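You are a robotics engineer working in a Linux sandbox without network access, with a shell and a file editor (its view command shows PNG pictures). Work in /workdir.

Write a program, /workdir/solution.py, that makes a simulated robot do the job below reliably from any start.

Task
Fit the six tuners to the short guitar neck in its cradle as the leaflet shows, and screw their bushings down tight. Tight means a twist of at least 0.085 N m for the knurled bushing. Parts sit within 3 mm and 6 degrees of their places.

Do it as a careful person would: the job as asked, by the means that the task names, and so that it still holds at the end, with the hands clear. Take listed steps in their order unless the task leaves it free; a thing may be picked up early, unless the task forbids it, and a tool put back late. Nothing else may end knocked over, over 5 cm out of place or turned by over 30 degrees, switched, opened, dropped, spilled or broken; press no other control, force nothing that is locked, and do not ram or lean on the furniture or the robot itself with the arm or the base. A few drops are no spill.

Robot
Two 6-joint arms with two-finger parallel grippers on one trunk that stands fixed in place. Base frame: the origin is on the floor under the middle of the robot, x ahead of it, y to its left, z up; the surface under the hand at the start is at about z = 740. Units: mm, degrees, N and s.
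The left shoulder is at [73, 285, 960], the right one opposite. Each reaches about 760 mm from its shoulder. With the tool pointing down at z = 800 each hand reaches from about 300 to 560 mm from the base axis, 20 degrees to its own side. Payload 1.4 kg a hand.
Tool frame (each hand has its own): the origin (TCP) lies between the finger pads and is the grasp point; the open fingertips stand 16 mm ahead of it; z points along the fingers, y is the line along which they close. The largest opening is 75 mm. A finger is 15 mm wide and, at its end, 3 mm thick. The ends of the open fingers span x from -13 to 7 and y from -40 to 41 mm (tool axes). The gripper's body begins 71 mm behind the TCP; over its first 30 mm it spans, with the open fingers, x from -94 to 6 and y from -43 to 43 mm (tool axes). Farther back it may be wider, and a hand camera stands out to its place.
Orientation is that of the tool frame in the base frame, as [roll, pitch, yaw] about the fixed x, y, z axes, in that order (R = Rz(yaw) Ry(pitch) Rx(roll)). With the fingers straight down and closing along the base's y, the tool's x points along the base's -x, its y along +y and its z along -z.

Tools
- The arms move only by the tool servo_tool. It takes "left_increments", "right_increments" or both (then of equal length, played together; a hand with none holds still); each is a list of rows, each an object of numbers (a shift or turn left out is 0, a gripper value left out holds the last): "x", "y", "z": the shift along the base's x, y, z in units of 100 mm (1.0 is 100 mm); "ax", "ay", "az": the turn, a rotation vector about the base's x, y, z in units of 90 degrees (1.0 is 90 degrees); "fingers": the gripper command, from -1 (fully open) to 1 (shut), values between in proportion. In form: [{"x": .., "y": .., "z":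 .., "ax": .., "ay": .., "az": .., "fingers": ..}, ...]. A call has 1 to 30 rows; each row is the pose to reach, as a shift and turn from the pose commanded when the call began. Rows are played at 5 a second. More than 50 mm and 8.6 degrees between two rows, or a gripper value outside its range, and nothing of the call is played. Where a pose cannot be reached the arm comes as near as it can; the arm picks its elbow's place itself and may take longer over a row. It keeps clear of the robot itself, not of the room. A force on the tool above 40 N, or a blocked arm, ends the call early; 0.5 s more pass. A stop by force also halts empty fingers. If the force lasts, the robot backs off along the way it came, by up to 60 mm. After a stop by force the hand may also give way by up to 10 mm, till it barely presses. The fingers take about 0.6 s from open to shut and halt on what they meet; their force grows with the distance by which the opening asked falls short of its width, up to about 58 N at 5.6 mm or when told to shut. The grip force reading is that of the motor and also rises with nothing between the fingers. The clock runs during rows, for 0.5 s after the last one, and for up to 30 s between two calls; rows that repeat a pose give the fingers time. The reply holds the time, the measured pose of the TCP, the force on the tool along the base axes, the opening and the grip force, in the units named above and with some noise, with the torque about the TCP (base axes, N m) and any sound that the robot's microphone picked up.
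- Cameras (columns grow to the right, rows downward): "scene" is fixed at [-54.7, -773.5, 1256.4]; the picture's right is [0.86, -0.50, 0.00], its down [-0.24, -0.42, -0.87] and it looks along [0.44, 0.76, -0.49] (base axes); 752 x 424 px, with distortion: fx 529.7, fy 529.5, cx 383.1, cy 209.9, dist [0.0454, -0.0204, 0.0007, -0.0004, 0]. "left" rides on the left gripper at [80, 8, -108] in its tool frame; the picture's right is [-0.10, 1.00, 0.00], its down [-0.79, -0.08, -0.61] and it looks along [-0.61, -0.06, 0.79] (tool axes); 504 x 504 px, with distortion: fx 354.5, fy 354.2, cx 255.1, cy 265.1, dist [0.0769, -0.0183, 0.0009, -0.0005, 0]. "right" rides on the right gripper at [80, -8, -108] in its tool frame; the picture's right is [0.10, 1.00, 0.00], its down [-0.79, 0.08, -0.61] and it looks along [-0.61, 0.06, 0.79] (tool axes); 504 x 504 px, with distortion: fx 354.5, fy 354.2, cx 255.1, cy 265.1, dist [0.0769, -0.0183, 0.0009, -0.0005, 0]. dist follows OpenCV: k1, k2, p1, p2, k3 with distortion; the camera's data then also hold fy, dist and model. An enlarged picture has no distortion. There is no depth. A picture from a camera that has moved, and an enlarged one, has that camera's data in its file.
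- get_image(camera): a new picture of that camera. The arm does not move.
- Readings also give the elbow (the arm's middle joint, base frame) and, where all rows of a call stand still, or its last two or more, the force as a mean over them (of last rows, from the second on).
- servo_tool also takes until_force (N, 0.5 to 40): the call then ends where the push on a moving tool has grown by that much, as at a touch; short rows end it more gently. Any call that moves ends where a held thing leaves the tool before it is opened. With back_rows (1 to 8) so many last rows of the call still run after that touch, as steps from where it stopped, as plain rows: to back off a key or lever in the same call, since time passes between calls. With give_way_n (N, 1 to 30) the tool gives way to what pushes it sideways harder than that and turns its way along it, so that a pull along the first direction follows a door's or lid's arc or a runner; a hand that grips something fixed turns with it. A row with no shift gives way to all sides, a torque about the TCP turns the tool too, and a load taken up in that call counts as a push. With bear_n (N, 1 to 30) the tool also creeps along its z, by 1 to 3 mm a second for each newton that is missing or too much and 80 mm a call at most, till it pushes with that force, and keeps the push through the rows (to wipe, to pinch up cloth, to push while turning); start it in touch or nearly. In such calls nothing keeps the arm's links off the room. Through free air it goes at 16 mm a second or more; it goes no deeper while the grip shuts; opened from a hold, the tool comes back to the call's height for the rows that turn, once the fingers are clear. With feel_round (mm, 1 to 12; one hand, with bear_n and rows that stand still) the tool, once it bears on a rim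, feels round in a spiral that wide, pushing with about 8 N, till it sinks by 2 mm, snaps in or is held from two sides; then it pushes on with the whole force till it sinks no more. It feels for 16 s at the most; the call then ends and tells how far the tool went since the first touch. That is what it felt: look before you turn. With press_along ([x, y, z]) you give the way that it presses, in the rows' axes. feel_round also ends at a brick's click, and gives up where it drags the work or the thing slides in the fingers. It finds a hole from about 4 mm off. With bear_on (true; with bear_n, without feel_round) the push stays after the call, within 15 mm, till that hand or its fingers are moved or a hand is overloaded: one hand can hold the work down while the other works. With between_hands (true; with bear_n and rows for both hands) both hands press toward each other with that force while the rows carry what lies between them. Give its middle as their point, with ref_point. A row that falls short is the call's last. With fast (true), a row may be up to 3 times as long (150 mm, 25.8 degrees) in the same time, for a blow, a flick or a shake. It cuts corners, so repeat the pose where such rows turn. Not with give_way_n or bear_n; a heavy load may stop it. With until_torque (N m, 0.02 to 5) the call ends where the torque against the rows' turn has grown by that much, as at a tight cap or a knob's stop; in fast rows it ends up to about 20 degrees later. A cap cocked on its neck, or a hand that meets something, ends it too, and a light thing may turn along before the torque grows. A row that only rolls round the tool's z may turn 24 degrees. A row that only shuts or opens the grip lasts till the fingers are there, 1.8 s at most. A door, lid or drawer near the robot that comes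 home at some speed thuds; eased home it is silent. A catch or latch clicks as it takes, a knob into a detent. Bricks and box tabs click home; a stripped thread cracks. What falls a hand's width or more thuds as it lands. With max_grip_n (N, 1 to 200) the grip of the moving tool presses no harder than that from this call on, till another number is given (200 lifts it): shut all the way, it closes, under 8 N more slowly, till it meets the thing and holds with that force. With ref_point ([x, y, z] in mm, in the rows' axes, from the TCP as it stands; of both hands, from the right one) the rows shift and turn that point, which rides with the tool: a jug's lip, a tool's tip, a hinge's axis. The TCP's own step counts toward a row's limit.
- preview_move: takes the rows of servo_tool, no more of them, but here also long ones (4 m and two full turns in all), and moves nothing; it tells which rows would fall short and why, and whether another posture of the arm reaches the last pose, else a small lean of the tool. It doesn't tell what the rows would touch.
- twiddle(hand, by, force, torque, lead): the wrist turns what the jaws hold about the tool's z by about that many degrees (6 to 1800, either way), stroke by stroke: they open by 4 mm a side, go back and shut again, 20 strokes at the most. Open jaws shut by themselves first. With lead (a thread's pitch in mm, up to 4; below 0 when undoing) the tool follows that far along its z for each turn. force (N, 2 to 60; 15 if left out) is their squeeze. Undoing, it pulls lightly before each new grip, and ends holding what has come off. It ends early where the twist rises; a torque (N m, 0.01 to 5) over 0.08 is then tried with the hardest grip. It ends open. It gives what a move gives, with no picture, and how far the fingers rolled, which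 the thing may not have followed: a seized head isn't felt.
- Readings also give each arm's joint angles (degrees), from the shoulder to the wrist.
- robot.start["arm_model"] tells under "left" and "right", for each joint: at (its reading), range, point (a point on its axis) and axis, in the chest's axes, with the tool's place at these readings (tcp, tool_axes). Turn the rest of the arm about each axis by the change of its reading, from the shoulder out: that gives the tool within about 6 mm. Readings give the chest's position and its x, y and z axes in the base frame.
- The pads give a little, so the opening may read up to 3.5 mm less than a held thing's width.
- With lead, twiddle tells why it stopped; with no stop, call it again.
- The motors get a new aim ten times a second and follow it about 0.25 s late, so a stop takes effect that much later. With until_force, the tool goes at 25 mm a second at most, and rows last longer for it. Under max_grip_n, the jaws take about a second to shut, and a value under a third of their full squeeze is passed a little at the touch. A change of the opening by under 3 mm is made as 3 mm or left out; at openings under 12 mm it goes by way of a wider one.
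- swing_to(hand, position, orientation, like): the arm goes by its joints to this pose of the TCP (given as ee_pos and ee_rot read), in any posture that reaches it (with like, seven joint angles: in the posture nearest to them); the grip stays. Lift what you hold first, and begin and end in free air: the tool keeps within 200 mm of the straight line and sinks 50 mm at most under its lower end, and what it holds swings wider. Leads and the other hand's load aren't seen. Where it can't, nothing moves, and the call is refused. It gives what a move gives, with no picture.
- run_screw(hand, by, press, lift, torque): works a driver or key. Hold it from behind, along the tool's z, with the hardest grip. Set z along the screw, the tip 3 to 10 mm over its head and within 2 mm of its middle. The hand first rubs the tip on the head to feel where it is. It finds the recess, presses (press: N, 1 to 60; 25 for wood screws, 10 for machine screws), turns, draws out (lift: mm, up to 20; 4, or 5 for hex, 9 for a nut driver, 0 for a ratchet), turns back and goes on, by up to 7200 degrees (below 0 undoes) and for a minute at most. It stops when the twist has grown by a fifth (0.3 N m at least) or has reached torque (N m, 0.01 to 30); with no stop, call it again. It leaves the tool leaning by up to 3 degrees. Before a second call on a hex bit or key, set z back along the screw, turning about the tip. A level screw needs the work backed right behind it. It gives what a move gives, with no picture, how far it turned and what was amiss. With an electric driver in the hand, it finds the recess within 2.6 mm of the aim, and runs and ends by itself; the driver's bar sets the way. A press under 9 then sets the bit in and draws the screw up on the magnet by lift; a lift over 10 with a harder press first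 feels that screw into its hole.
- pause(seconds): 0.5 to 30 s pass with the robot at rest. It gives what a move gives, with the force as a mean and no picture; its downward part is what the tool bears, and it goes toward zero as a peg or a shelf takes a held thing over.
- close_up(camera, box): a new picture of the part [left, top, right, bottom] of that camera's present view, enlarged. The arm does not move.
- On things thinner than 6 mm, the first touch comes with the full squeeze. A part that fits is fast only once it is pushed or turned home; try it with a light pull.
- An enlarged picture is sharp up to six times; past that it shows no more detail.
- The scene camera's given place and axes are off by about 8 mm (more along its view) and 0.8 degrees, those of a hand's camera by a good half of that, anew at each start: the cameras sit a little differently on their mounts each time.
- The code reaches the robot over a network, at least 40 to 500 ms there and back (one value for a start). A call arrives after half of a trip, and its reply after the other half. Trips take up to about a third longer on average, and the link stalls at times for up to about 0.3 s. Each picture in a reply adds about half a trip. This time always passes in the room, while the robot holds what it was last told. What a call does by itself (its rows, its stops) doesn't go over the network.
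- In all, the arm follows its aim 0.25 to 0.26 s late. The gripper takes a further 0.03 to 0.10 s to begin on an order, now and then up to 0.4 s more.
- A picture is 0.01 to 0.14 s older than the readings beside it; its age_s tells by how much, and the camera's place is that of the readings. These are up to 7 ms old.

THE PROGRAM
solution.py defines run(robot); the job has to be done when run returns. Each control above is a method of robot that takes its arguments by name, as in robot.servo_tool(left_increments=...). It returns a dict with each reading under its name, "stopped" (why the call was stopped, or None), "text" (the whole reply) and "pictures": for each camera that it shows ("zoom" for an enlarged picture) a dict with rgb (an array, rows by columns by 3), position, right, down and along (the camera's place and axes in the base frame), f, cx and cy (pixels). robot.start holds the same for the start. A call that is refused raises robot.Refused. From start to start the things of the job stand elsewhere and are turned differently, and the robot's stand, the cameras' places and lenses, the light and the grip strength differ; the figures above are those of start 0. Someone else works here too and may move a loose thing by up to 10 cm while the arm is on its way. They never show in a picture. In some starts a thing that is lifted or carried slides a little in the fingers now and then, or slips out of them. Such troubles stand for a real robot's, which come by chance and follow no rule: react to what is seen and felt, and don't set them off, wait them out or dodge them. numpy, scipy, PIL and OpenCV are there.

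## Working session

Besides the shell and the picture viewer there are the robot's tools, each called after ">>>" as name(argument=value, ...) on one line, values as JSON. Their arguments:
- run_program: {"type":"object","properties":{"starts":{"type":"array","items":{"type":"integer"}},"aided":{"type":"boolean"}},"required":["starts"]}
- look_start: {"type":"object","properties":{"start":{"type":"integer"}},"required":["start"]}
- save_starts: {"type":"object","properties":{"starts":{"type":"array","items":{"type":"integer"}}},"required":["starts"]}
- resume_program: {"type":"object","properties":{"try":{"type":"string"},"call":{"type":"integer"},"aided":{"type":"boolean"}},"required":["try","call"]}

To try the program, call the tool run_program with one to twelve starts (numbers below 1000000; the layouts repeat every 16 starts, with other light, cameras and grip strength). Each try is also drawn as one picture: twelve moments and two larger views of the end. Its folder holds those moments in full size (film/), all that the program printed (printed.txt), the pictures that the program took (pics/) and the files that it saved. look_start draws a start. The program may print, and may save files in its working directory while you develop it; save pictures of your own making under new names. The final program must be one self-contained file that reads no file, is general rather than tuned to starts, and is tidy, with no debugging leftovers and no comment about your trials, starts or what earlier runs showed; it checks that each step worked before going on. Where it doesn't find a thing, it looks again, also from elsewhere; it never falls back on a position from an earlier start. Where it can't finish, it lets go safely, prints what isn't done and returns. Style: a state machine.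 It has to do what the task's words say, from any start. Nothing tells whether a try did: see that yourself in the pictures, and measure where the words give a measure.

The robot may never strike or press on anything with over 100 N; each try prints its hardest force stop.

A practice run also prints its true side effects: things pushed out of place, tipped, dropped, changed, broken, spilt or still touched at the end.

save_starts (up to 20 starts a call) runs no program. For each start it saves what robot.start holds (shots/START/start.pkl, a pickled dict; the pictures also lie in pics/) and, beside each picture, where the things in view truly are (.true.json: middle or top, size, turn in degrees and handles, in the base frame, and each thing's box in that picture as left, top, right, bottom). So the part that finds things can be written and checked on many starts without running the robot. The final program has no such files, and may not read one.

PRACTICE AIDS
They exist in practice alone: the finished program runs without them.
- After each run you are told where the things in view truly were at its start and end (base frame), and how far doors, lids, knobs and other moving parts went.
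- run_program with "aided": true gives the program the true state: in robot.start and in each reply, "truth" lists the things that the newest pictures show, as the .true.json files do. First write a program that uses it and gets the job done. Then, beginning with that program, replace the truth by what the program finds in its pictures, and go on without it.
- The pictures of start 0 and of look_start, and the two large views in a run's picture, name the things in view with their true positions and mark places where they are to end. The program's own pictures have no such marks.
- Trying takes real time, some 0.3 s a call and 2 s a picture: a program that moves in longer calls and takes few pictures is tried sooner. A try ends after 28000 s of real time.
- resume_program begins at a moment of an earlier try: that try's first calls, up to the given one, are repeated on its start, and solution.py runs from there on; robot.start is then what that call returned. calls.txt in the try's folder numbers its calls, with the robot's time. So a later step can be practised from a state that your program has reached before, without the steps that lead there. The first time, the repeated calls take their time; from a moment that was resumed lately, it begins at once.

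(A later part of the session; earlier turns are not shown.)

```bash
cd /workdir; cat src/1_*.py src/2_*.py src/3_*.py
```

```text
"""Fits six tuners to a short guitar neck in its cradle and screws their bushings tight.

Lengths are in mm, angles in degrees, poses are 4 x 4 matrices in the base frame. The arms are
calibrated against the cradle's blue block, things are located by fitting the edges of their
shapes to the hand cameras' pictures, and a state machine (Job) works through the leaflet.
"""
from collections import namedtuple
from copy import copy
from enum import Enum
from functools import lru_cache

import cv2
import numpy as np
from scipy.spatial import ConvexHull
from scipy.spatial.transform import Rotation

X, Y, Z = np.eye(3)
DOWN = np.diag([-1.0, 1.0, -1.0])
TABLE = 740.0


class Trouble(Exception):
    """A step did not work out; the job looks again and goes on from what it finds."""


# ---------------------------------------------------------------- poses

def turn(vector):
    """Rotation matrices for rotation vectors."""
    v = np.radians(np.asarray(vector, float))
    return Rotation.from_rotvec(v.reshape(-1, 3)).as_matrix().reshape(v.shape[:-1] + (3, 3))


def about(axis, degrees):
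    return turn(np.multiply.outer(degrees, axis))


def turn_of(matrix):
    return Rotation.from_matrix(matrix).as_rotvec(degrees=True)


def pose(position=(0, 0, 0), rotation=np.eye(3)):
    position, rotation = np.asarray(position, float), np.asarray(rotation, float)
    out = np.zeros(np.broadcast_shapes(position.shape[:-1], rotation.shape[:-2]) + (4, 4))
    out[..., :3, :3], out[..., :3, 3], out[..., 3, 3] = rotation, position, 1
    return out


def inv(T):
    return np.linalg.inv(T)


def apply(T, points):
    points = np.asarray(points, float)
    if points.ndim == 1:
        return T[..., :3, :3] @ points + T[..., :3, 3]
    return points @ np.swapaxes(T[..., :3, :3], -1, -2) + T[..., None, :3, 3]


def shifted(T, shift):
    return pose(shift) @ T


def raised(T, height):
    return shifted(T, np.multiply.outer(height, Z))


def nudged(T, step):
    return pose(T[..., :3, 3] + step[..., :3], turn(step[..., 3:]) @ T[..., :3, :3])


def gap(A, B):
    """The shift and turn that lead from pose A to pose B."""
    rotation = B[..., :3, :3] @ np.swapaxes(A[..., :3, :3], -1, -2)
    return np.concatenate([B[..., :3, 3] - A[..., :3, 3], turn_of(rotation)], -1)


def length(v):
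    return np.linalg.norm(v, axis=-1)


def unit(v):
    return v / np.maximum(length(v), 1e-9)[..., None]


def angle(a, b):
    return np.degrees(np.arccos(np.clip((unit(a) * unit(b)).sum(-1), -1, 1)))


def bearing(v):
    return np.degrees(np.arctan2(v[..., 1], v[..., 0]))


def tilt(T):
    return angle(T[..., :3, 2], Z)


def spin(T, degrees):
    return T @ pose(rotation=about(Z, degrees))


def hand(yaw=0, lean=0, roll=0):
    """The tool's rotation: fingers down, leaning forward about the line along which they close."""
    return about(Z, yaw) @ about(Y, -np.asarray(lean)) @ about(X, roll) @ DOWN


def combinations(*values):
    """One flat array for each list of values, holding every combination."""
    return [column.ravel() for column in np.meshgrid(*values, indexing="ij")]


def grid(reach, step, axes=(X, Y)):
    counts = np.round(np.broadcast_to(reach, len(axes)) / step)
    return np.transpose(combinations(*[np.arange(-n, n + 1) * step for n in counts])) @ np.array(axes)


# ---------------------------------------------------------------- arms

ARM_BASE = {"left": np.array([60.0, 300.0, 960.0]), "right": np.array([60.0, -300.0, 960.0])}
JOINT_LOW = np.array([-148, -88, 20, -88, -88, -118.0])
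JOINT_HIGH = np.array([148, 118, 175, 88, 88, 118.0])
WRIST_TO_TCP = np.array([44, 0, 166.3])
FRICTION_LAG = np.array([0.12, 0.33, 0.28, 0.7, 0.48, 0.65])
BACKLASH = 0.06
SAG = np.array([0, 0.05, 0.02, 0.55, 0.7, 0])
HOME = np.array([0, 20, 100, 60, 0, 0.0])
OPEN = 75.0
# Likely size of an arm's errors: joint offsets, further sag per N m, shift and turn of its stand and of its camera.
ERROR_SPREAD = np.concatenate([(1, 1, 1, 4, 2, 3), (0.01, 0.04, 0.04, 0.3, 0.4, 0.01),
                               (15, 8, 8, 0.5, 1.5, 0.01), (4, 4, 4, 0.6, 0.6, 0.6)])


def chain(side, q):
    """Joint origins, joint axes and tool pose for joint angles q."""
    q = np.asarray(q, float)
    R1 = about(Z, q[..., 0])
    R2 = R1 @ about(Y, q[..., 1])
    R3 = R2 @ about(Y, q[..., 2] - 90)
    R4 = R3 @ about(Y, q[..., 3] - 90)
    R5 = R4 @ about(X, -q[..., 4])
    R6 = R5 @ about(Z, -q[..., 5]) @ DOWN
    shoulder = ARM_BASE[side] + R1 @ [20, 0, 0]
    elbow = shoulder + R2 @ [0, 0, 264]
    knuckle = elbow + R3 @ [245, 0, 60]
    wrist = knuckle + R4 @ [0, 0, -74]
    origins = np.stack([np.broadcast_to(ARM_BASE[side], wrist.shape), shoulder, elbow, knuckle, wrist, wrist], -2)
    axes = np.stack([R1[..., 2], R1[..., 1], R1[..., 1], R1[..., 1], -R4[..., 0], -R5[..., 2]], -2)
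    return origins, axes, pose(wrist + R6 @ WRIST_TO_TCP, R6)


def forward(side, q):
    return chain(side, q)[2]


def inverse(side, T):
    """Joint angles for tool poses; where the arm is too short, its elbow comes out straight."""
    R = T[..., :3, :3]
    wrist = T[..., :3, 3] - R @ WRIST_TO_TCP - ARM_BASE[side]
    q1 = bearing(wrist)
    M = about(Z, -q1) @ R @ DOWN
    pitch = np.arctan2(M[..., 0, 2], M[..., 2, 2])
    u = np.hypot(wrist[..., 0], wrist[..., 1]) - 20 + 74 * np.sin(pitch)
    v = wrist[..., 2] + 74 * np.cos(pitch)
    forearm = np.hypot(245, 60)
    bend = np.arccos(np.clip((u * u + v * v - 264 ** 2 - forearm ** 2) / (2 * 264 * forearm), -1, 1))
    q2 = np.arctan2(u, v) - np.arctan2(forearm * np.sin(bend), 264 + forearm * np.cos(bend))
    q3 = bend + np.arctan2(60, 245)
    q5, q6 = np.arcsin(np.clip(M[..., 1, 2], -1, 1)), -np.arctan2(M[..., 1, 0], M[..., 1, 1])
    return np.stack([q1, *np.degrees([q2, q3, pitch + np.pi - q2 - q3, q5, q6])], -1)


def gravity(side, q):
    """Torque of the arm's own weight on each joint, N m."""
    origins, axes, tool = chain(side, q)
    links = (origins[..., 1:4, :] + origins[..., 2:5, :]) / 2
    wrist_and_hand = origins[..., 4:, :] + np.array([[20], [80]]) * tool[..., None, :3, 2]
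    weights = np.triu(np.ones((6, 5)), -1) * np.array([1.4, 1.0, 0.45, 0.4, 0.6]) * 9.81e-3
    levers = weights @ np.concatenate([links, wrist_and_hand], -2) - weights.sum(1)[:, None] * origins
    return (np.cross(levers, -Z) * axes).sum(-1)


def camera_pose(picture):
    u, _, v = np.linalg.svd(np.transpose([picture["right"], picture["down"], picture["along"]]))
    return pose(picture["position"], u @ v)


class ArmModel:
    """One arm's readings, and the errors that lie between them and where the tool really is."""

    def __init__(self, side, start):
        self.side = side
        self.errors, self.slack = np.zeros(len(ERROR_SPREAD)), np.zeros(6)
        self.given_mount = inv(self.read_pose(start)) @ camera_pose(start["pictures"][side])
        self.q = inverse(side, self.read_pose(start))
        self.note(start)

    def read_pose(self, reply):
        rotation = Rotation.from_euler("xyz", reply[self.side + "_ee_rot"], degrees=True)
        return pose(reply[self.side + "_ee_pos"], rotation.as_matrix())

    def note(self, reply):
        self.note_pose(self.read_pose(reply))
        self.width = reply[self.side + "_gripper_width"]
        self.force = np.array(reply.get(self.side + "_mean force", reply[self.side + "_wrist_force"]))
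        self.torque = np.array(reply[self.side + "_wrist_torque"])

    def note_pose(self, T):
        q = inverse(self.side, T)
        self.slack = np.clip(self.slack + (q - self.q) / 0.15, -1, 1)
        self.q = q

    def bent(self, q):
        return self.errors[:6] + (SAG + self.errors[6:12]) * gravity(self.side, q)

    def stand(self):
        return nudged(pose(ARM_BASE[self.side]), self.errors[12:18]) @ pose(-ARM_BASE[self.side])

    def tool_at(self, q, slack=0):
        return self.stand() @ forward(self.side, q + self.bent(q) - BACKLASH * slack)

    def tool(self):
        return self.tool_at(self.q, self.slack)

    def mount(self):
        return nudged(self.given_mount, self.errors[18:])

    def joints(self, T):
        """The joint readings at which the tool really has the given poses."""
        q = inverse(self.side, inv(self.stand()) @ T)
        straight = q[..., 2] < JOINT_LOW[2]
        q = q - self.bent(q - self.bent(q))
        q[..., 2] = np.where(straight, 0, q[..., 2])
        return q

    def margin(self, T):
        """How far the joints stay from their limits at the given poses; below zero where out of reach."""
        return np.min([np.minimum(q - JOINT_LOW, JOINT_HIGH - q).min(-1) for q in (self.joints(T), inverse(self.side, T))], 0)


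# ---------------------------------------------------------------- shapes in pictures

# Colours by which a solid stands out from what lies behind its outline.
BRIGHT, BLUE, WARM = unit(np.array([[1, 1, 1], [0, 0, 1], [1, 0, -1.0]]))
COLD = unit(np.array([-1, -0.3, 0.3]))
ANY = np.zeros(3)


def box(low, high):
    return np.transpose(combinations(*zip(low, high))).astype(float)


def lathe(*rings, sides=24):
    """Corners of a solid turned round z, from (radius, height) rings."""
    a = np.arange(sides) * 2 * np.pi / sides
    return np.vstack([np.c_[r * np.cos(a), r * np.sin(a), np.full(sides, z)] for r, z in rings])


def slab(outline, *levels):
    """Corners of a flat solid, from its outline and (inset, height) levels."""
    outline = np.array(outline, float)
    middle, half = (outline.max(0) + outline.min(0)) / 2, np.ptp(outline, axis=0) / 2
    return np.vstack([np.c_[middle + (outline - middle) * (1 - inset / half), np.full(len(outline), z)]
                      for inset, z in levels])


def rounded(low, high, radius):
    a = np.radians([0, 30, 60, 90])
    arc = radius * (np.c_[np.cos(a), np.sin(a)] - 1)
    return np.vstack([arc * sign + np.where(sign > 0, high, low) for sign in box((-1, -1), (1, 1))])


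def edge(a, b, n1, n2, colour, sharp, spacing):
    """Samples along the edge from a to b between two faces with the normals n1 and n2."""
    size = length(b - a)
    count = max(1, round(size / spacing))
    points = a + np.outer((np.arange(count) + 0.5) / count, b - a)
    return np.c_[points, np.tile(np.r_[(b - a) / size, n1, n2, colour, sharp, size / count / spacing], (count, 1))]


def rim(centre, radius, up, colour):
    """Edge samples round the mouth of a hole."""
    corners = lathe((radius, 0))
    return [edge(centre + a, centre + b, up * Z, -unit(a + b), colour, True, 1.0)
            for a, b in zip(corners, np.roll(corners, 1, 0))]


class Shape:
    """Convex solids, each given as (corners, colour), with samples along their edges.

    The edges of a solid whose colour is None are not looked for; marks are further edges."""

    def __init__(self, solids, spacing=1.0, marks=(), matte=True):
        self.matte = matte
        self.solids = [corners for corners, _ in solids]
        self.corners = np.vstack(self.solids)
        self.planes, rows = [], [np.zeros((0, 17))]
        for corners, colour in solids:
            hull = ConvexHull(corners)
            self.planes.append(np.unique(hull.equations.round(6), axis=0))
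            for face, k in np.ndindex(hull.neighbors.shape):
                other = hull.neighbors[face, k]
                n1, n2 = hull.equations[[face, other], :3]
                if colour is not None and face < other and n1 @ n2 < 0.99999:
                    a, b = hull.points[np.delete(hull.simplices[face], k)]
                    rows.append(edge(a, b, n1, n2, colour, n1 @ n2 < 0.84, spacing))
        rows = np.vstack(rows)
        aside = 0.1 * (rows[:, 6:9] - rows[:, 9:12])
        flush = np.maximum(self.depth(rows[:, :3] + aside), self.depth(rows[:, :3] - aside)) > 0.05
        rows = np.vstack([rows[~flush], *marks])
        self.point, self.along, self.n1, self.n2, self.colour = np.split(rows[:, :15], 5, axis=1)
        self.sharp, self.weight = rows[:, 15] > 0, rows[:, 16]

    def depth(self, points):
        """How far points lie inside the shape; below zero outside it."""
        return np.max([-(points @ planes[:, :3].T + planes[:, 3]).max(-1) for planes in self.planes], axis=0)

    def hides(self, points, eye, grown=-0.05):
        hidden = np.zeros(len(points), bool)
        for planes in self.planes:
            here = points @ planes[:, :3].T + planes[:, 3] - grown
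            there = planes[:, :3] @ eye + planes[:, 3] - grown
            cross = here / np.where(here == there, 1e-9, here - there)
            enter, leave = np.where(here > 0, cross, 0).max(1), np.where(there > 0, cross, 1).min(1)
            hidden |= (enter < leave) & ~((here > 0) & (there > 0)).any(1)
        return hidden


class Thing:
    def __init__(self, shape, T):
        self.shape, self.pose = shape, T

    @property
    def position(self):
        return self.pose[:3, 3]


class View:
    """An undistorted picture from a hand's camera. Screens are the things that stand in its way."""

    def __init__(self, picture, arm):
        self.rgb = picture["rgb"]
        self.f, self.centre = picture["f"], np.array([picture["cx"], picture["cy"]])
        self.size = np.array(self.rgb.shape[1::-1])
        self.image = cv2.GaussianBlur(np.sqrt(self.rgb.astype(np.float32)), (0, 0), 0.8)
        self.arm, self.q, self.slack, self.width, self.tool = arm, arm.q, arm.slack, arm.width, arm.tool()
        self.camera = self.tool @ arm.mount()
        self.eye = self.camera[:3, 3]
        self.screens = [Thing(gripper(round(self.width * 2) / 2), self.tool)]

    def past(self, things):
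        """The same view, with those things as further screens that reach into it."""
        view = copy(self)
        outlines = [self.project(apply(thing.pose, thing.shape.corners)) for thing in things]
        view.screens = self.screens + [thing for thing, pixels in zip(things, outlines)
                                       if (pixels.max(0) > 0).all() and (pixels.min(0) < self.size).all()]
        return view

    def open(self, margin=3):
        """The pixels that the screens leave open."""
        mask = np.zeros(self.rgb.shape[:2], np.uint8)
        for thing in self.screens:
            for solid in thing.shape.solids:
                corners = apply(thing.pose, solid[:, None] + margin * box((-1, -1, -1), (1, 1, 1))).reshape(-1, 3)
                cv2.fillConvexPoly(mask, cv2.convexHull(np.int32(np.clip(self.project(corners), -3e4, 3e4))), 1)
        return mask == 0

    def project(self, points):
        c = (points - self.eye) @ self.camera[:3, :3]
        return self.centre + self.f * c[..., :2] / np.maximum(c[..., 2:], 1)

    def rays(self, pixels):
        flat = (pixels - self.centre) / self.f
        return unit(np.concatenate([flat, np.ones_like(flat[..., :1])], -1) @ self.camera[:3, :3].T)

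    def at_height(self, pixels, z):
        rays = self.rays(pixels)
        return self.eye + rays * (z - self.eye[2]) / np.minimum(rays[..., 2:], -1e-3)

    def scale(self, point):
        """Pixels per millimetre at a point."""
        return self.f / np.maximum((point - self.eye) @ self.camera[:3, 2], 1)

    def shows(self, points, grown=0.8):
        pixels = self.project(points)
        seen = ((pixels > 4) & (pixels < self.size - 4)).all(-1)
        for thing in self.screens:
            back = inv(thing.pose)
            seen[seen] = ~thing.shape.hides(apply(back, points[seen]), apply(back, self.eye), grown)
        return seen

    def edges(self, shape, T):
        """The visible edge samples of a shape: indices, pixels, normals and the colour step along them."""
        eye = apply(inv(T), self.eye)
        sight = unit(eye - shape.point)
        f1, f2 = (shape.n1 * sight).sum(1), (shape.n2 * sight).sum(1)
        outline = (f1 > 0) != (f2 > 0)
        index = np.flatnonzero(outline | shape.sharp & (f1 > 0.1) & (f2 > 0.1))
        index = index[~shape.hides(shape.point[index], eye)]
        index = index[self.shows(apply(T, shape.point[index]))]
        point, n1, n2, outline = shape.point[index], shape.n1[index], shape.n2[index], outline[index, None]
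        pixels = self.project(apply(T, point))
        normal = unit(self.project(apply(T, point + 0.1 * shape.along[index])) - pixels)[:, ::-1] * [1, -1]
        outward = self.project(apply(T, point + 0.1 * np.where(outline, n1 + n2, n2 - n1))) - pixels
        normal *= np.where((normal * outward).sum(1) < 0, -1, 1)[:, None]
        rise = (n2 - n1) @ T[2, :3]
        shading = np.sign(rise) * (np.abs(rise) > 0.5) * shape.colour[index].any(1) * shape.matte
        return index, pixels, normal, np.where(outline, -shape.colour[index], np.outer(shading, BRIGHT))

    def sample(self, pixels):
        pixels = pixels.astype(np.float32)
        return cv2.remap(self.image, pixels[..., 0], pixels[..., 1], cv2.INTER_LINEAR, borderMode=cv2.BORDER_REPLICATE)

    def seek(self, pixels, normal, colour, reach):
        """The offset along each normal at which the expected colour step is found, and its strength."""
        step = max(reach / 12, 0.5)
        half = max(1, round(1.2 / step))
        count = np.ceil(reach / step) + half + 1
        t = np.arange(-count, count + 1) * step
        line = pixels[:, None] + t[:, None] * normal[:, None]
        along = normal[:, None, ::-1] * [1, -1]
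        profile = sum(self.sample(line + k * along) for k in (-2, 0, 2)) / 3
        power, t = step_strength(profile[:, 2 * half:] - profile[:, :-2 * half], colour), t[half + 1:-half - 1]
        a, b, c = power[:, :-2], power[:, 1:-1], power[:, 2:]
        merit = np.where((b >= a) & (b >= c), b * np.exp(-(t / reach) ** 2), 0)
        pick = np.arange(len(pixels)), merit.argmax(1)
        offset = t[pick[1]] + step / 2 * (a - c)[pick] / np.minimum((a - 2 * b + c)[pick], -1e-6)
        return offset, np.where(merit[pick] > 0, b[pick], 0)

    def support(self, shape, T, shifts, slack):
        """For each shift of a pose, how much of the shape's edges the picture bears out, and of how much."""
        index, pixels, normal, colour = self.edges(shape, T)
        if len(index) == 0:
            return np.zeros(len(shifts)), 0.0
        middle = apply(T, shape.point[index].mean(0))
        spots = pixels[:, None] + (self.project(middle + shifts) - self.project(middle))
        across = normal[:, None] * max(slack * self.scale(middle), 1.0)
        power = step_strength(self.sample(spots + across) - self.sample(spots - across), colour)
        weight = shape.weight[index] * np.where(colour.any(1), 1, 0.6)
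        return weight @ np.tanh(power / 0.8), weight.sum()


def step_strength(change, colour):
    return np.where(colour.any(1)[:, None], np.einsum("nsc,nc->ns", change, colour), length(change) - 0.2)


def support(shape, T, views, shifts=np.zeros((1, 3)), slack=0.35):
    """The share of a shape's edges that the views bear out, for each shift of its pose."""
    found, sought = zip(*[view.support(shape, T, shifts, slack) for view in views])
    return np.sum(found, axis=0) / (sum(sought) + 5)


def search(shape, poses, views, shifts, slack=0.35):
    """Each pose under the shift that suits the views best, the best supported first."""
    scores = np.array([support(shape, T, views, shifts, slack) for T in poses])
    return [shifted(poses[i], shifts[scores[i].argmax()]) for i in np.argsort(-scores.max(1))]


Fit = namedtuple("Fit", "pose support certainty edges")


def fit(shape, T, views, spread, reaches, prior=None, axes=np.eye(3)):
    """Moves pose T till the shape's edges lie on those in the views.

    spread tells how far it may lie from the prior, as shifts along and turns about the given axes;
    reaches are the widths within which the edges are sought, round by round."""
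    prior = T if prior is None else prior
    stiffness = np.kron(np.eye(2), axes.T) / np.reshape(spread, (6, 1))
    stiffness = stiffness.T @ stiffness
    for reach in reaches:
        slopes, misses, trust = [np.zeros((0, 6))], [np.zeros(0)], [np.zeros(0)]
        for view in views:
            index, pixels, normal, colour = view.edges(shape, T)
            if len(index):
                scale = view.scale(T[:3, 3])
                offset, strength = view.seek(pixels, normal, colour, max(reach * scale, 1.2))
                moves = view.project(apply(nudged(T, 0.01 * np.eye(6)), shape.point[index])) - pixels
                slopes.append((moves * normal).sum(2).T / 0.01 / scale)
                misses.append(offset / scale)
                trust.append(np.clip(strength / 0.8, 0, 1) ** 2 * shape.weight[index] * np.where(colour.any(1), 1, 0.4))
        J, miss, trust = np.vstack(slopes), np.concatenate(misses), np.concatenate(trust)
        step = np.zeros(6)
        for _ in range(4):
            w = trust / (reach ** 2 + 9 * (miss - J @ step) ** 2)
            certainty = J.T * w @ J
            step = np.linalg.solve(certainty + stiffness, J.T * w @ miss + stiffness @ gap(T, prior))
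        T = nudged(T, step)
    return Fit(T, support(shape, T, views)[0], certainty, len(miss))
```

```bash
cd /workdir; cat src/4_*.py src/4b_*.py src/5_*.py
```

```text
# ---------------------------------------------------------------- the hand and the things of the job

TIP = 14.2


def finger_parts(width):
    """The tips, roots and feet of both fingers, as solids with eight corners."""
    sections = [np.c_[box(low, high), np.full(4, z)] + [0, width / 2, 0] for low, high, z in (
        ((-6.8, 0), (5.2, 2.8), TIP), ((-32.6, 1), (5.1, 7.9), -13), ((-72, 5.3), (4.5, 24.1), -50),
        ((-94, 4), (5, 30), -52), ((-94, 4), (5, 30), -64))]
    return [np.vstack(sections[k:k + 2]) * [1, side, 1] for k in (0, 1, 3) for side in (-1, 1)]


PALM = box((-94, -45, -110), (6, 45, -60))
WRIST = box((-76, -32, -200), (-12, 32, -110))
CAMERA = apply(pose([89, 0, -120], about(Y, -38)), box((-12, -21, -12), (12, 21, 12)))
CAMERA_ROD = box((-12, -13, -124), (80, 13, -109))


@lru_cache(maxsize=None)
def gripper(width):
    return Shape(list(zip(finger_parts(width) + [PALM], [-BRIGHT] * 4 + [None] * 3)))


def skin(corners, spacing):
    """Points all over a solid with eight corners."""
    points = corners.reshape(2, 2, 2, 3)
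    for _ in range(3):
        count = int(length(points[1] - points[0]).max() / spacing) + 2
        points = np.moveaxis(np.linspace(points[0], points[1], count), 0, 2)
    outer = np.ones(points.shape[:3], bool)
    outer[1:-1, 1:-1, 1:-1] = False
    return points[outer]


@lru_cache(maxsize=None)
def hand_skin(*widths):
    """Points on the hand, with its fingers at each of the given openings."""
    fingers = [skin(part, spacing) for width in widths for part, spacing in zip(finger_parts(width), (4, 4, 9, 9, 13, 13))]
    return np.vstack(fingers + [skin(part, 13) for part in (PALM, CAMERA, CAMERA_ROD)] + [skin(WRIST, 32)])


# A tuner: origin under its post, x toward its button.
BUTTON = np.array([31.5, 0, 6.8])
POST_TOP = 40.2
POST = Shape([(lathe((2.95, 28), (2.95, 39), (2.1, POST_TOP)), ANY)], spacing=0.7)
TUNER = Shape([
    (slab(rounded((-8.8, -8.8), (12.8, 8.8), 3.5), (0.7, 0), (0, 0.7), (0, 11.7), (0.7, 12.4)), ANY),
    (lathe((4.7, 12.4), (4.7, 17.9), (2.95, 19.4)), ANY),
    (lathe((2.95, 19.4), (2.95, 39), (2.1, POST_TOP)), ANY),
    (lathe((2, 12.8), (2, 25), sides=12)[:, [2, 0, 1]] + [0, 0, BUTTON[2]], ANY),
    (slab([(x, side * y) for x, y in ((23.9, 4), (27.3, 7.6), (32, 9.35), (37.2, 8), (38.7, 3.9)) for side in (-1, 1)],
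          (0.8, 4.4), (0, 5.6), (0, 8), (0.8, 9.2)), BLUE)], matte=False)

# A bushing: origin at the foot of its stem.
STEM, BUSHING_TOP = 5.0, 12.0
HEAD = np.array([0, 0, 8.5])
BUSHING = Shape([(lathe((7.1, STEM), (6.85, BUSHING_TOP)), ANY), (lathe((4.1, 0), (4.1, STEM)), ANY)], 0.7,
                rim(BUSHING_TOP * Z, 3.2, 1, BRIGHT) + rim(0 * Z, 3.2, -1, BRIGHT), matte=False)

# The cradle: origin on top of its block, y toward the saddle. The posts stand at PLACES.
PLACES = [np.array([x, y, 0.0]) for x in (24, -24) for y in (42, 0, -42)]
POCKET_DEPTH = 6.0
BLOCK_TOP = TABLE + 30.6
BLOCK_SOLIDS = [box((-14.43, -61.8, -18.2), (14.43, 61.8, 0)), box((-40.85, -61.8, -18.2), (40.85, 61.8, -POCKET_DEPTH))]
BLOCK_SOLIDS += [box((-40.85, a, -18.2), (40.85, b, 0))
                 for a, b in ((-61.8, -51.55), (-32.45, -9.55), (9.55, 32.45), (51.55, 61.8))]
BLOCK_SOLIDS += [box((side * 37.5, -61.8, -18.2), (side * 40.85, 61.8, -3.95)) for side in (-1, 1)]
CRADLE = Shape([(solid, COLD) for solid in BLOCK_SOLIDS]
               + [(box((-45, -69, -30.6), (45, 521, -18.2)), None), (box((-45, 465, -18.2), (45, 521, 20)), None)], 2.5)

# The neck: origin on top of its headstock between the middle holes, y toward the heel.
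HEAD_THICKNESS = 13.1
NECK_MIDDLE = 217.0
NECK_SEAT = pose([0, 0, 19.1])
HEAD_OUTLINE = [(12, -80.6), (32, -73.6), (37.4, -64), (37.4, 55.5), (34, 65.5), (25, 73.5), (-25, 73.5),
                (-34, 65.5), (-37.4, 55.5), (-37.4, -56), (-35, -66), (-14, -77.4)]
FRETBOARD = [(-21.5, 81), (21.5, 81), (27, 515), (-27, 515)]
NECK = Shape([(slab(HEAD_OUTLINE, (0, 0), (0, -HEAD_THICKNESS)), WARM),
              (box((-22, 60, -HEAD_THICKNESS), (22, 81, 0)), None),
              (slab(FRETBOARD, (15, -HEAD_THICKNESS), (2, -2), (0, 5)), None),
              (slab(FRETBOARD, (0, 5), (0, 11)), -BLUE)],
             3, [mark for place in PLACES for mark in rim(place, 5.1, 1, BRIGHT)])

# The room that the hand takes which carries the neck.
NECK_HAND = Shape([(lathe((200, 0), (200, 500)) + NECK_MIDDLE * Y, None)])

# The board on which the parts came: origin on its top, the pegs toward y.
BOARD_THICKNESS = 9.0
PEGS = Shape([(lathe((2.5, 0), (2.5, 8), sides=12) + [x, 36, 0], ANY) for x in range(-100, 101, 40)])
BOARD = Shape([(box((-125, -60, -BOARD_THICKNESS), (125, 60, 0)), WARM)] + [(peg, None) for peg in PEGS.solids], 4)

# The leaflet on its stand: origin at the middle of its front foot, x toward its back.
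LEAFLET = Shape([(slab([(0, 0), (193, 0), (96, 265)], (0, -210), (0, 210))[:, [0, 2, 1]], BRIGHT)], 6)

# The robot's own trunk.
TRUNK = Shape([(box((-90, -440, 810), (162, 440, 854)), None)]
              + [(lathe((58, 810), (58, 1100)) + base * [1, 1, 0], None) for base in ARM_BASE.values()])


# Room to keep out of: all that is not surveyed yet, and other people's work to both sides of the cradle.
UNSEEN = Shape([(box((100, -800, 0), (950, 800, 800)), None), (box((560, -800, 0), (950, 800, 1010)), None)])
UNSURVEYED = Shape([(box((-300, -900, -50), (700, 900, 30)), None), (box((220, -900, -50), (700, 900, 240)), None)])
NEIGHBOURS = Shape([(box(low, high), None) for low, high in (
    ((-180, -900, -50), (700, -425, -12)), ((-180, -900, -50), (700, -500, 30)),
    ((220, -900, -50), (700, -510, 240)), ((-180, 640, -50), (700, 900, 30)))])
WORK_AREA = np.array([(-178, -470), (450, 600)])


def disc(radius):
    return cv2.getStructuringElement(cv2.MORPH_ELLIPSE, (2 * radius + 1, 2 * radius + 1))


class Relief:
    """How high things stand over each square millimetre of the table."""

    CORNER, SIZE = np.array([-120, -800]), np.array([1100, 1600])

    def __init__(self, things):
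        height = np.full(self.SIZE, TABLE, np.float32)
        for thing in things:
            for corners, planes in zip(thing.shape.solids, thing.shape.planes):
                cells = self.cells(apply(thing.pose, corners))
                low, high = cells.min(0), cells.max(0) + 1
                a, b, c, d = (planes @ inv(thing.pose)).T[..., None, None]
                x, y = np.ogrid[low[0]:high[0], low[1]:high[1]]
                z = -(a * (x + self.CORNER[0]) + b * (y + self.CORNER[1]) + d) / np.where(np.abs(c) < 1e-5, 1e-5, c)
                upper = c[:, 0, 0] > -1e-5
                top = np.where(z[upper].min(0) >= z[~upper].max(0), z[upper].min(0), TABLE)
                height[x, y] = np.maximum(height[x, y], top)
        self.maps = {0: height}

    def widened(self, margin):
        if margin not in self.maps:
            self.maps[margin] = cv2.dilate(self.maps[0], disc(margin))
        return self.maps[margin]

    def cells(self, points):
        return np.clip(np.rint(points[..., :2] - self.CORNER), 0, self.SIZE - 1).astype(int)

    def under(self, points, margin=0):
        cells = self.cells(points)
        return self.widened(margin)[cells[..., 0], cells[..., 1]]

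    def room(self, poses, points, margin=0):
        """For each pose, how far the points that ride with it stay above everything."""
        rooms = [np.zeros(0)]
        for first in range(0, len(poses), 200):
            placed = apply(poses[first:first + 200], points)
            rooms.append((placed[..., 2] - self.under(placed, margin)).min(-1))
        return np.concatenate(rooms)


# A family of grasps: tool poses in the part's frame, their costs and which of them serve to fit the part,
# the width that the jaws read on it and the opening with which they come and go.
Grip = namedtuple("Grip", "tools costs fitting width opening")

# A kind of part: the point by which it is spotted, the edge support that proves it, the ways in which it may lie,
# its grips, the turns that leave it the same to the fingers, and (rest, tilt, cost) for laying it down.
Kind = namedtuple("Kind", "name shape anchor proof rests grips likenesses laydowns")


def grip(centre, width, opening, yaws, leans, rolls=(0,), depths=(0,), asides=(0,), cost=0, fits_up_to=-1):
    """Grasps whose fingertips reach past the centre by a depth, and lie aside of it along their own width."""
    yaw, lean, roll, depth, aside = combinations(yaws, leans, rolls, depths, asides)
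    tools = pose(centre, hand(yaw, lean, roll)) @ pose(np.c_[aside, 0 * aside, depth - TIP])
    costs = cost + (max(depths) - depth) / 2 + np.abs(aside) / max(*asides, 1) + np.abs(roll) / 5
    return Grip(tools, costs, np.abs(lean) <= fits_up_to, width, opening)


def rests(*tips, yaws=range(0, 360, 10)):
    return np.vstack([about(Z, yaws) @ turn(tip) for tip in tips])


TUNERS = Kind(
    "tuner", TUNER, BUTTON, 0.58, [rests(0 * X), rests(90 * X, -90 * X), rests(-90 * Y, 135 * Y)],
    [grip((2, 0, 9), 17, 28, (0, 180), range(-180, 180, 5), depths=(0.5, 2), fits_up_to=25),
     grip((0, 0, 28), 5, 18, range(0, 360, 30), range(-45, 61, 5), depths=(4,), cost=1.5)],
    (np.eye(3)[None], np.zeros(1)), [(0, 0, 0), (0, 20, 4), (0, 40, 8)])
BUSHINGS = Kind(
    "bushing", BUSHING, HEAD, 0.75, [rests(0 * X, 180 * X, yaws=[0]), rests(90 * X, 59 * X, yaws=range(0, 360, 15))],
    [grip(HEAD, 13, 25, (0,), range(-180, 180, 5), depths=(1.5, 3.5), asides=(-3.5, 0, 3.5), fits_up_to=25)],
    (rests(*np.outer((0, 10, -10, 20, -20), X), yaws=range(0, 360, 15)), np.repeat((0, 3, 3, 6, 6), 24)),
    [(0, 0, 0), (0, 8, 2), (0, -8, 2), (90, 0, 0), (90, 15, 1), (-90, 0, 0), (-90, -15, 1)])
NECK_GRIP = grip((0, NECK_MIDDLE + 10, -3), 47, 66, (-90, 90), (-10, 0, 10), range(-35, 36, 5), depths=(-4, 0, 5),
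                 asides=(-25, 0, 25))
# ---------------------------------------------------------------- moving and looking

ROW = np.array([47.0, 8.3])
CLUTTER = TABLE + 45
SIGHT = unit(np.array([0, -0.3, 1]))
WRIST_BALL = 44 * unit(grid(1, 1, (X, Y, Z)))


def strides(steps):
    """The sizes of shifts and turns."""
    return np.stack([length(steps[..., :3]), length(steps[..., 3:])], -1)


def between(side, waypoints, stride):
    """Joint angles from the first waypoint through the others, in steps no longer than the stride.

    The steps get shorter as the elbow straightens, where the arm is slow to settle and feels its own friction most."""
    path = []
    for a, b in zip(waypoints, waypoints[1:]):
        fine = np.linspace(a, b, 17)
        tools = forward(side, fine)
        effort = np.c_[strides(gap(tools[:-1], tools[1:])) / stride, np.abs(np.diff(700 / np.maximum(fine[:, 2], 15)))]
        done = np.r_[0, np.cumsum(effort.max(1) + 1e-9)]
        shares = np.interp(np.linspace(0, done[-1], int(done[-1]) + 2)[1:], done, np.linspace(0, 1, 17))
        path.extend(a + np.outer(shares, b - a))


class Arm(ArmModel):
    """An arm's controls, in terms of where its tool really is."""

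    def __init__(self, side, robot):
        super().__init__(side, robot.start)
        self.robot = robot
        self.lens = robot.start["pictures"][side]
        self.aim, self.lag = self.q.copy(), FRICTION_LAG.copy()
        self.goal = self.tool()
        self.load = np.zeros((0, 3))

    def call(self, control, **arguments):
        reply = getattr(self.robot, control)(**arguments)
        self.note(reply)
        return reply

    def play(self, aims, opening=None, **options):
        """Sends joint aims as rows; tells whether the arm got through them."""
        aims = between(self.side, [self.aim, *aims], ROW * (2.9 if options.get("fast") else 1))
        for first in range(0, len(aims), 30):
            chunk = aims[first:first + 30]
            steps = gap(forward(self.side, self.aim), forward(self.side, chunk)) / np.repeat([100, 90], 3)
            fingers = {} if opening is None else {"fingers": 1 - 2 * opening / OPEN}
            rows = [dict(zip(("x", "y", "z", "ax", "ay", "az"), step), **fingers) for step in steps.tolist()]
            reply = self.call("servo_tool", **{self.side + "_increments": rows}, **options)
            if reply["stopped"] or "out of reach" in reply["text"]:
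                self.aim, self.goal = self.q.copy(), self.tool()
                return False
            self.aim = chunk[-1]
        return True

    def follow(self, path, hold=1, free=True, **options):
        """Runs through joint angles, leading each joint by what its friction holds it back."""
        heading, aims = np.zeros(6), []
        for a, b in zip([self.q, *path], path):
            heading = np.clip(heading + (b - a) / 0.4, -1, 1)
            aims.append(b + (self.lag + BACKLASH) * heading)
        if not self.play(aims + aims[-1:] * hold, **options):
            return False
        self.goal = self.tool_at(path[-1])
        if free:
            surprise = np.clip(self.aim - self.q - self.lag * heading, -1.5, 1.5)
            self.lag = np.clip(self.lag + 0.1 * surprise * heading, 0.5 * FRICTION_LAG, 2 * FRICTION_LAG)
            self.aim = self.aim - 0.3 * surprise
        return True

    def straight(self, start, end, stride):
        step = gap(start, end)
        count = int((strides(step) / (stride, 5)).max()) + 1
        poses = nudged(start, np.outer(np.arange(1, count + 1) / count, step))
        if self.margin(poses).min() < -4:
            raise Trouble(f"a place is out of the {self.side} arm's reach")
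        return self.joints(poses)

    def line(self, T, stride=20, **options):
        return self.follow(self.straight(self.tool_at(self.q), T, stride), **options)

    def creep(self, T, gain=0.6, stride=3, hold=1, **options):
        """Goes on from the last goal to T, making up for a share of what that goal was missed by."""
        lead = self.aim - self.joints(nudged(self.goal, gain * gap(self.goal, self.tool())))
        aims = list(self.straight(self.goal, T, stride) + lead)
        self.goal = T
        return self.play(aims + aims[-1:] * hold, **options)

    def grip(self, opening, **options):
        self.play([self.aim] * 2, opening, **options)

    def body(self, *openings):
        return np.vstack([hand_skin(*[round(width) for width in openings or [self.width]]), self.load])

    def room(self, relief, tools, body, margin):
        """For each tool pose, how far hand and wrist stay above everything."""
        origins, axes, _ = chain(self.side, inverse(self.side, tools))
        joints = np.stack([origins[:, 3], origins[:, 4], origins[:, 4] - 65 * axes[:, 4]], 1)[:, :, None] + WRIST_BALL
        wrist = (joints[..., 2] - relief.under(joints, margin)).min((1, 2))
        apart = length(tools[:, :2, 3] - ARM_BASE[self.side][:2] * [1, -1]) - 240
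        return np.min([relief.room(tools, body, margin), wrist, apart], axis=0)

    def way(self, T, relief, opening):
        """Joint angles that lead to T well clear of everything, by the shortest detour that does."""
        ends = np.array([self.q, self.joints(T)])
        tools, body = self.tool_at(ends), self.body(self.width, opening)
        outward = (tools[:, :3, 3] - ARM_BASE[self.side]) * [1, 1, 0]
        inward = unit(outward) * (330 - length(outward))[:, None]
        detours = []
        for height, share in zip(*combinations([0, 820, 850, 890, 940, 1000], [0, 0.15, 0.5, 1])):
            vias = shifted(tools, np.outer(np.maximum(height - tools[:, 2, 3], 0), Z) + share * inward)
            if self.margin(vias if height or share else T).min() > -2:
                moved = length(vias[:, :3, 3] - tools[:, :3, 3])
                corners = [q for q in self.joints(vias[moved > 1]) for _ in range(2)] if moved.max() > 1 else []
                detours.append((moved.sum(), [ends[0], *corners, ends[1]]))
        for _, corners in sorted(detours, key=lambda detour: detour[0]):
            poses = self.tool_at(np.vstack([ends[0], between(self.side, corners, (12, 5))]))
            room = np.array([self.room(relief, poses, body, 10), apply(poses, body)[..., 2].min(1) - CLUTTER])
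            need = [room[:, [end]] - 3 + 0.2 * length(poses[:, :3, 3] - poses[end, :3, 3]) for end in (0, -1)]
            if np.all(room >= np.minimum(np.minimum(*need), 15)):
                return between(self.side, corners, (65, 15))
        raise Trouble(f"there is no clear way for the {self.side} arm")

    def travel(self, T, relief, opening=None, hold=1):
        path = self.way(T, relief, self.width if opening is None else opening)
        if not self.follow(path, hold + 4 * int(path[-1, 2] < 45), opening=opening, fast=True):
            raise Trouble(f"the {self.side} arm was stopped on its way")

    def take_charge(self):
        """Makes the commanded pose a known one."""
        T = forward(self.side, self.q)
        self.call("swing_to", hand=self.side, position=T[:3, 3].tolist(),
                  orientation=Rotation.from_matrix(T[:3, :3]).as_euler("xyz", degrees=True).tolist())
        self.aim = inverse(self.side, T)

    def viewpoints(self, point, rotations, distances):
        """Tool poses from which the camera sees a point just clear of the fingertips."""
        spots = apply(self.mount(), np.outer(distances, SIGHT))
        return pose(point - np.einsum("nij,nj->ni", rotations, spots), rotations)

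    def vantage(self, point, distance, relief, unlike=()):
        """The cost and tool pose of the best view of a point, from other directions than the given eyes."""
        yaw, lean, stretch = combinations(range(-180, 180, 15), range(-30, 46, 15), (0.8, 1, 1.25, 1.55))
        tools = self.viewpoints(point, hand(yaw, lean), distance * stretch)
        eyes = (tools @ self.mount())[:, :3, 3]
        cost = ((angle(eyes - point, Z) - 15) / 20) ** 2 + 12 * np.log(stretch) ** 2 + self.journey(tools)
        for eye in unlike:
            cost += np.maximum(45 - angle(eyes - point, eye - point), 0) / 5
        sight = point + unit(eyes - point)[:, None] * np.arange(25, 200, 5)[:, None]
        ground = relief.under(sight, 10)
        hidden = ((sight[..., 2] < ground) & (ground > relief.under(point, 10) + 5)).any(1)
        cost[(self.margin(tools) < 3) | hidden] = np.inf
        best = np.argsort(cost)[:150]
        cost = np.where(self.room(relief, tools[best], self.body(OPEN), 10) > 15, cost[best], np.inf)
        return cost.min(), tools[best[cost.argmin()]]

    def journey(self, tools):
        """Roughly how long it takes to get to each tool pose, in units of two seconds."""
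        q = self.joints(tools)
        straightening = np.abs(70 / np.maximum(q[..., 2], 15) - 70 / self.q[2])
        return np.maximum(np.abs((q - self.q) / [90, 90, 90, 120, 120, 160]).max(-1), straightening)

    def look(self, point=None, size=None):
        """A picture of everything in view, or an enlarged one of the given size round a point."""
        side = self.lens["rgb"].shape[1]
        middle, half = np.full(2, side / 2), side / 2
        if point is not None:
            c = apply(inv(self.tool() @ self.mount()), point)
            flat = c[:2] / c[2]
            half = np.clip(self.lens["f"] * size / c[2] / 2, side / 12, side / 2)
            middle = self.lens["f"] * flat * (1 + self.lens["dist"][0] * flat @ flat) + [self.lens["cx"], self.lens["cy"]]
        corner, width = np.clip(np.rint(middle - half), 0, side - round(2 * half)), round(2 * half)
        reply = self.robot.close_up(camera=self.side, box=[int(v) for v in (*corner, *(corner + width))])
        picture = reply["pictures"]["zoom"]
        self.note_pose(camera_pose(picture) @ inv(self.given_mount))
        return View(picture, self)


# ---------------------------------------------------------------- calibration

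Sighting = namedtuple("Sighting", "arm q slack seen weight of_cradle")


def sighting(view, found, of_cradle):
    """Where a view shows the cradle or the hand's own fingers, as seen from its camera."""
    floor = np.repeat([0.25, 0.06] if of_cradle else [0.1, 0.1], 3)
    spread = inv(found.certainty + 1e-4 * np.eye(6)) + np.diag(floor ** 2)
    return Sighting(view.arm, view.q, view.slack, inv(view.camera) @ found.pose, np.linalg.cholesky(inv(spread)).T, of_cradle)


def calibrate(sightings, cradle):
    """Sets the arms' errors and the cradle's place so that the sightings agree; gives each one's misfit."""
    arms = list(dict.fromkeys(s.arm for s in sightings))
    groups = [[np.array(column) for column in list(zip(*[s for s in sightings if s.arm is arm]))[1:]] for arm in arms]
    start = cradle.pose

    def misfits(x):
        cradle.pose, misses = nudged(start, np.r_[x[:2], 0, 0, 0, x[2]]), []
        for arm, errors, (q, slack, seen, weight, of_cradle) in zip(arms, x[3:].reshape(len(arms), -1), groups):
            arm.errors = errors * ERROR_SPREAD
            tools = arm.tool_at(q, slack)
            miss = gap(tools @ arm.mount() @ seen, np.where(of_cradle[:, None, None], cradle.pose, tools))
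            misses.append(np.einsum("nij,nj->ni", weight, miss))
        at_home = [gap(arm.tool_at(HOME), forward(arm.side, HOME)) * [0.5, 0.5, 0.2, 0, 0, 0] for arm in arms]
        return np.vstack(misses + at_home)

    x = np.concatenate([np.zeros(3), *[arm.errors / ERROR_SPREAD for arm in arms]])
    prior = np.diag(np.arange(len(x)) >= 3)
    for tolerance in (1e3, 8, 4):
        miss = misfits(x)
        slopes = np.array([(misfits(x + step) - miss).ravel() / 1e-3 for step in 1e-3 * np.eye(len(x))])
        trusted = slopes * np.repeat(1 / (1 + (length(miss) / tolerance) ** 2), 6)
        x = x - np.linalg.solve(trusted @ slopes.T + prior, trusted @ miss.ravel() + prior @ x)
    return length(misfits(x))[:len(sightings)]


def calibration_tour(arm, point, relief, count):
    """Tool poses that look at a point with joint angles as unlike as can be, the plainest one first."""
    yaw, lean, roll, distance = combinations(range(-150, 151, 15), (-25, -10, 5, 20, 35), (-25, 0, 25), (170, 220, 300))
    tools = arm.viewpoints(point, hand(yaw, lean, roll), distance)
    eyes = (tools @ arm.mount())[:, :3, 3]
    slant = angle(eyes - point, Z)
    tools = tools[(arm.margin(tools) > 10) & (arm.joints(tools)[:, 2] > 48) & (slant > 15) & (slant < 55) & (eyes[:, 0] > 150)]
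    tools = tools[arm.room(relief, tools, arm.body(OPEN), 10) > 25]
    q = arm.joints(tools)
    traits = q / [15, 15, 20, 25, 20, 60]
    tour = [np.argmin(np.abs(q[:, 4:]).sum(1) + length(tools[:, :3, 3] - point - 200 * Z))]
    while len(tour) < count:
        tour.append(length(traits[:, None] - traits[tour]).min(1).argmax())
    for k in range(1, count):
        tour[k:] = sorted(tour[k:], key=lambda i: length(traits[i] - traits[tour[k - 1]]))
    return tools[tour]
```

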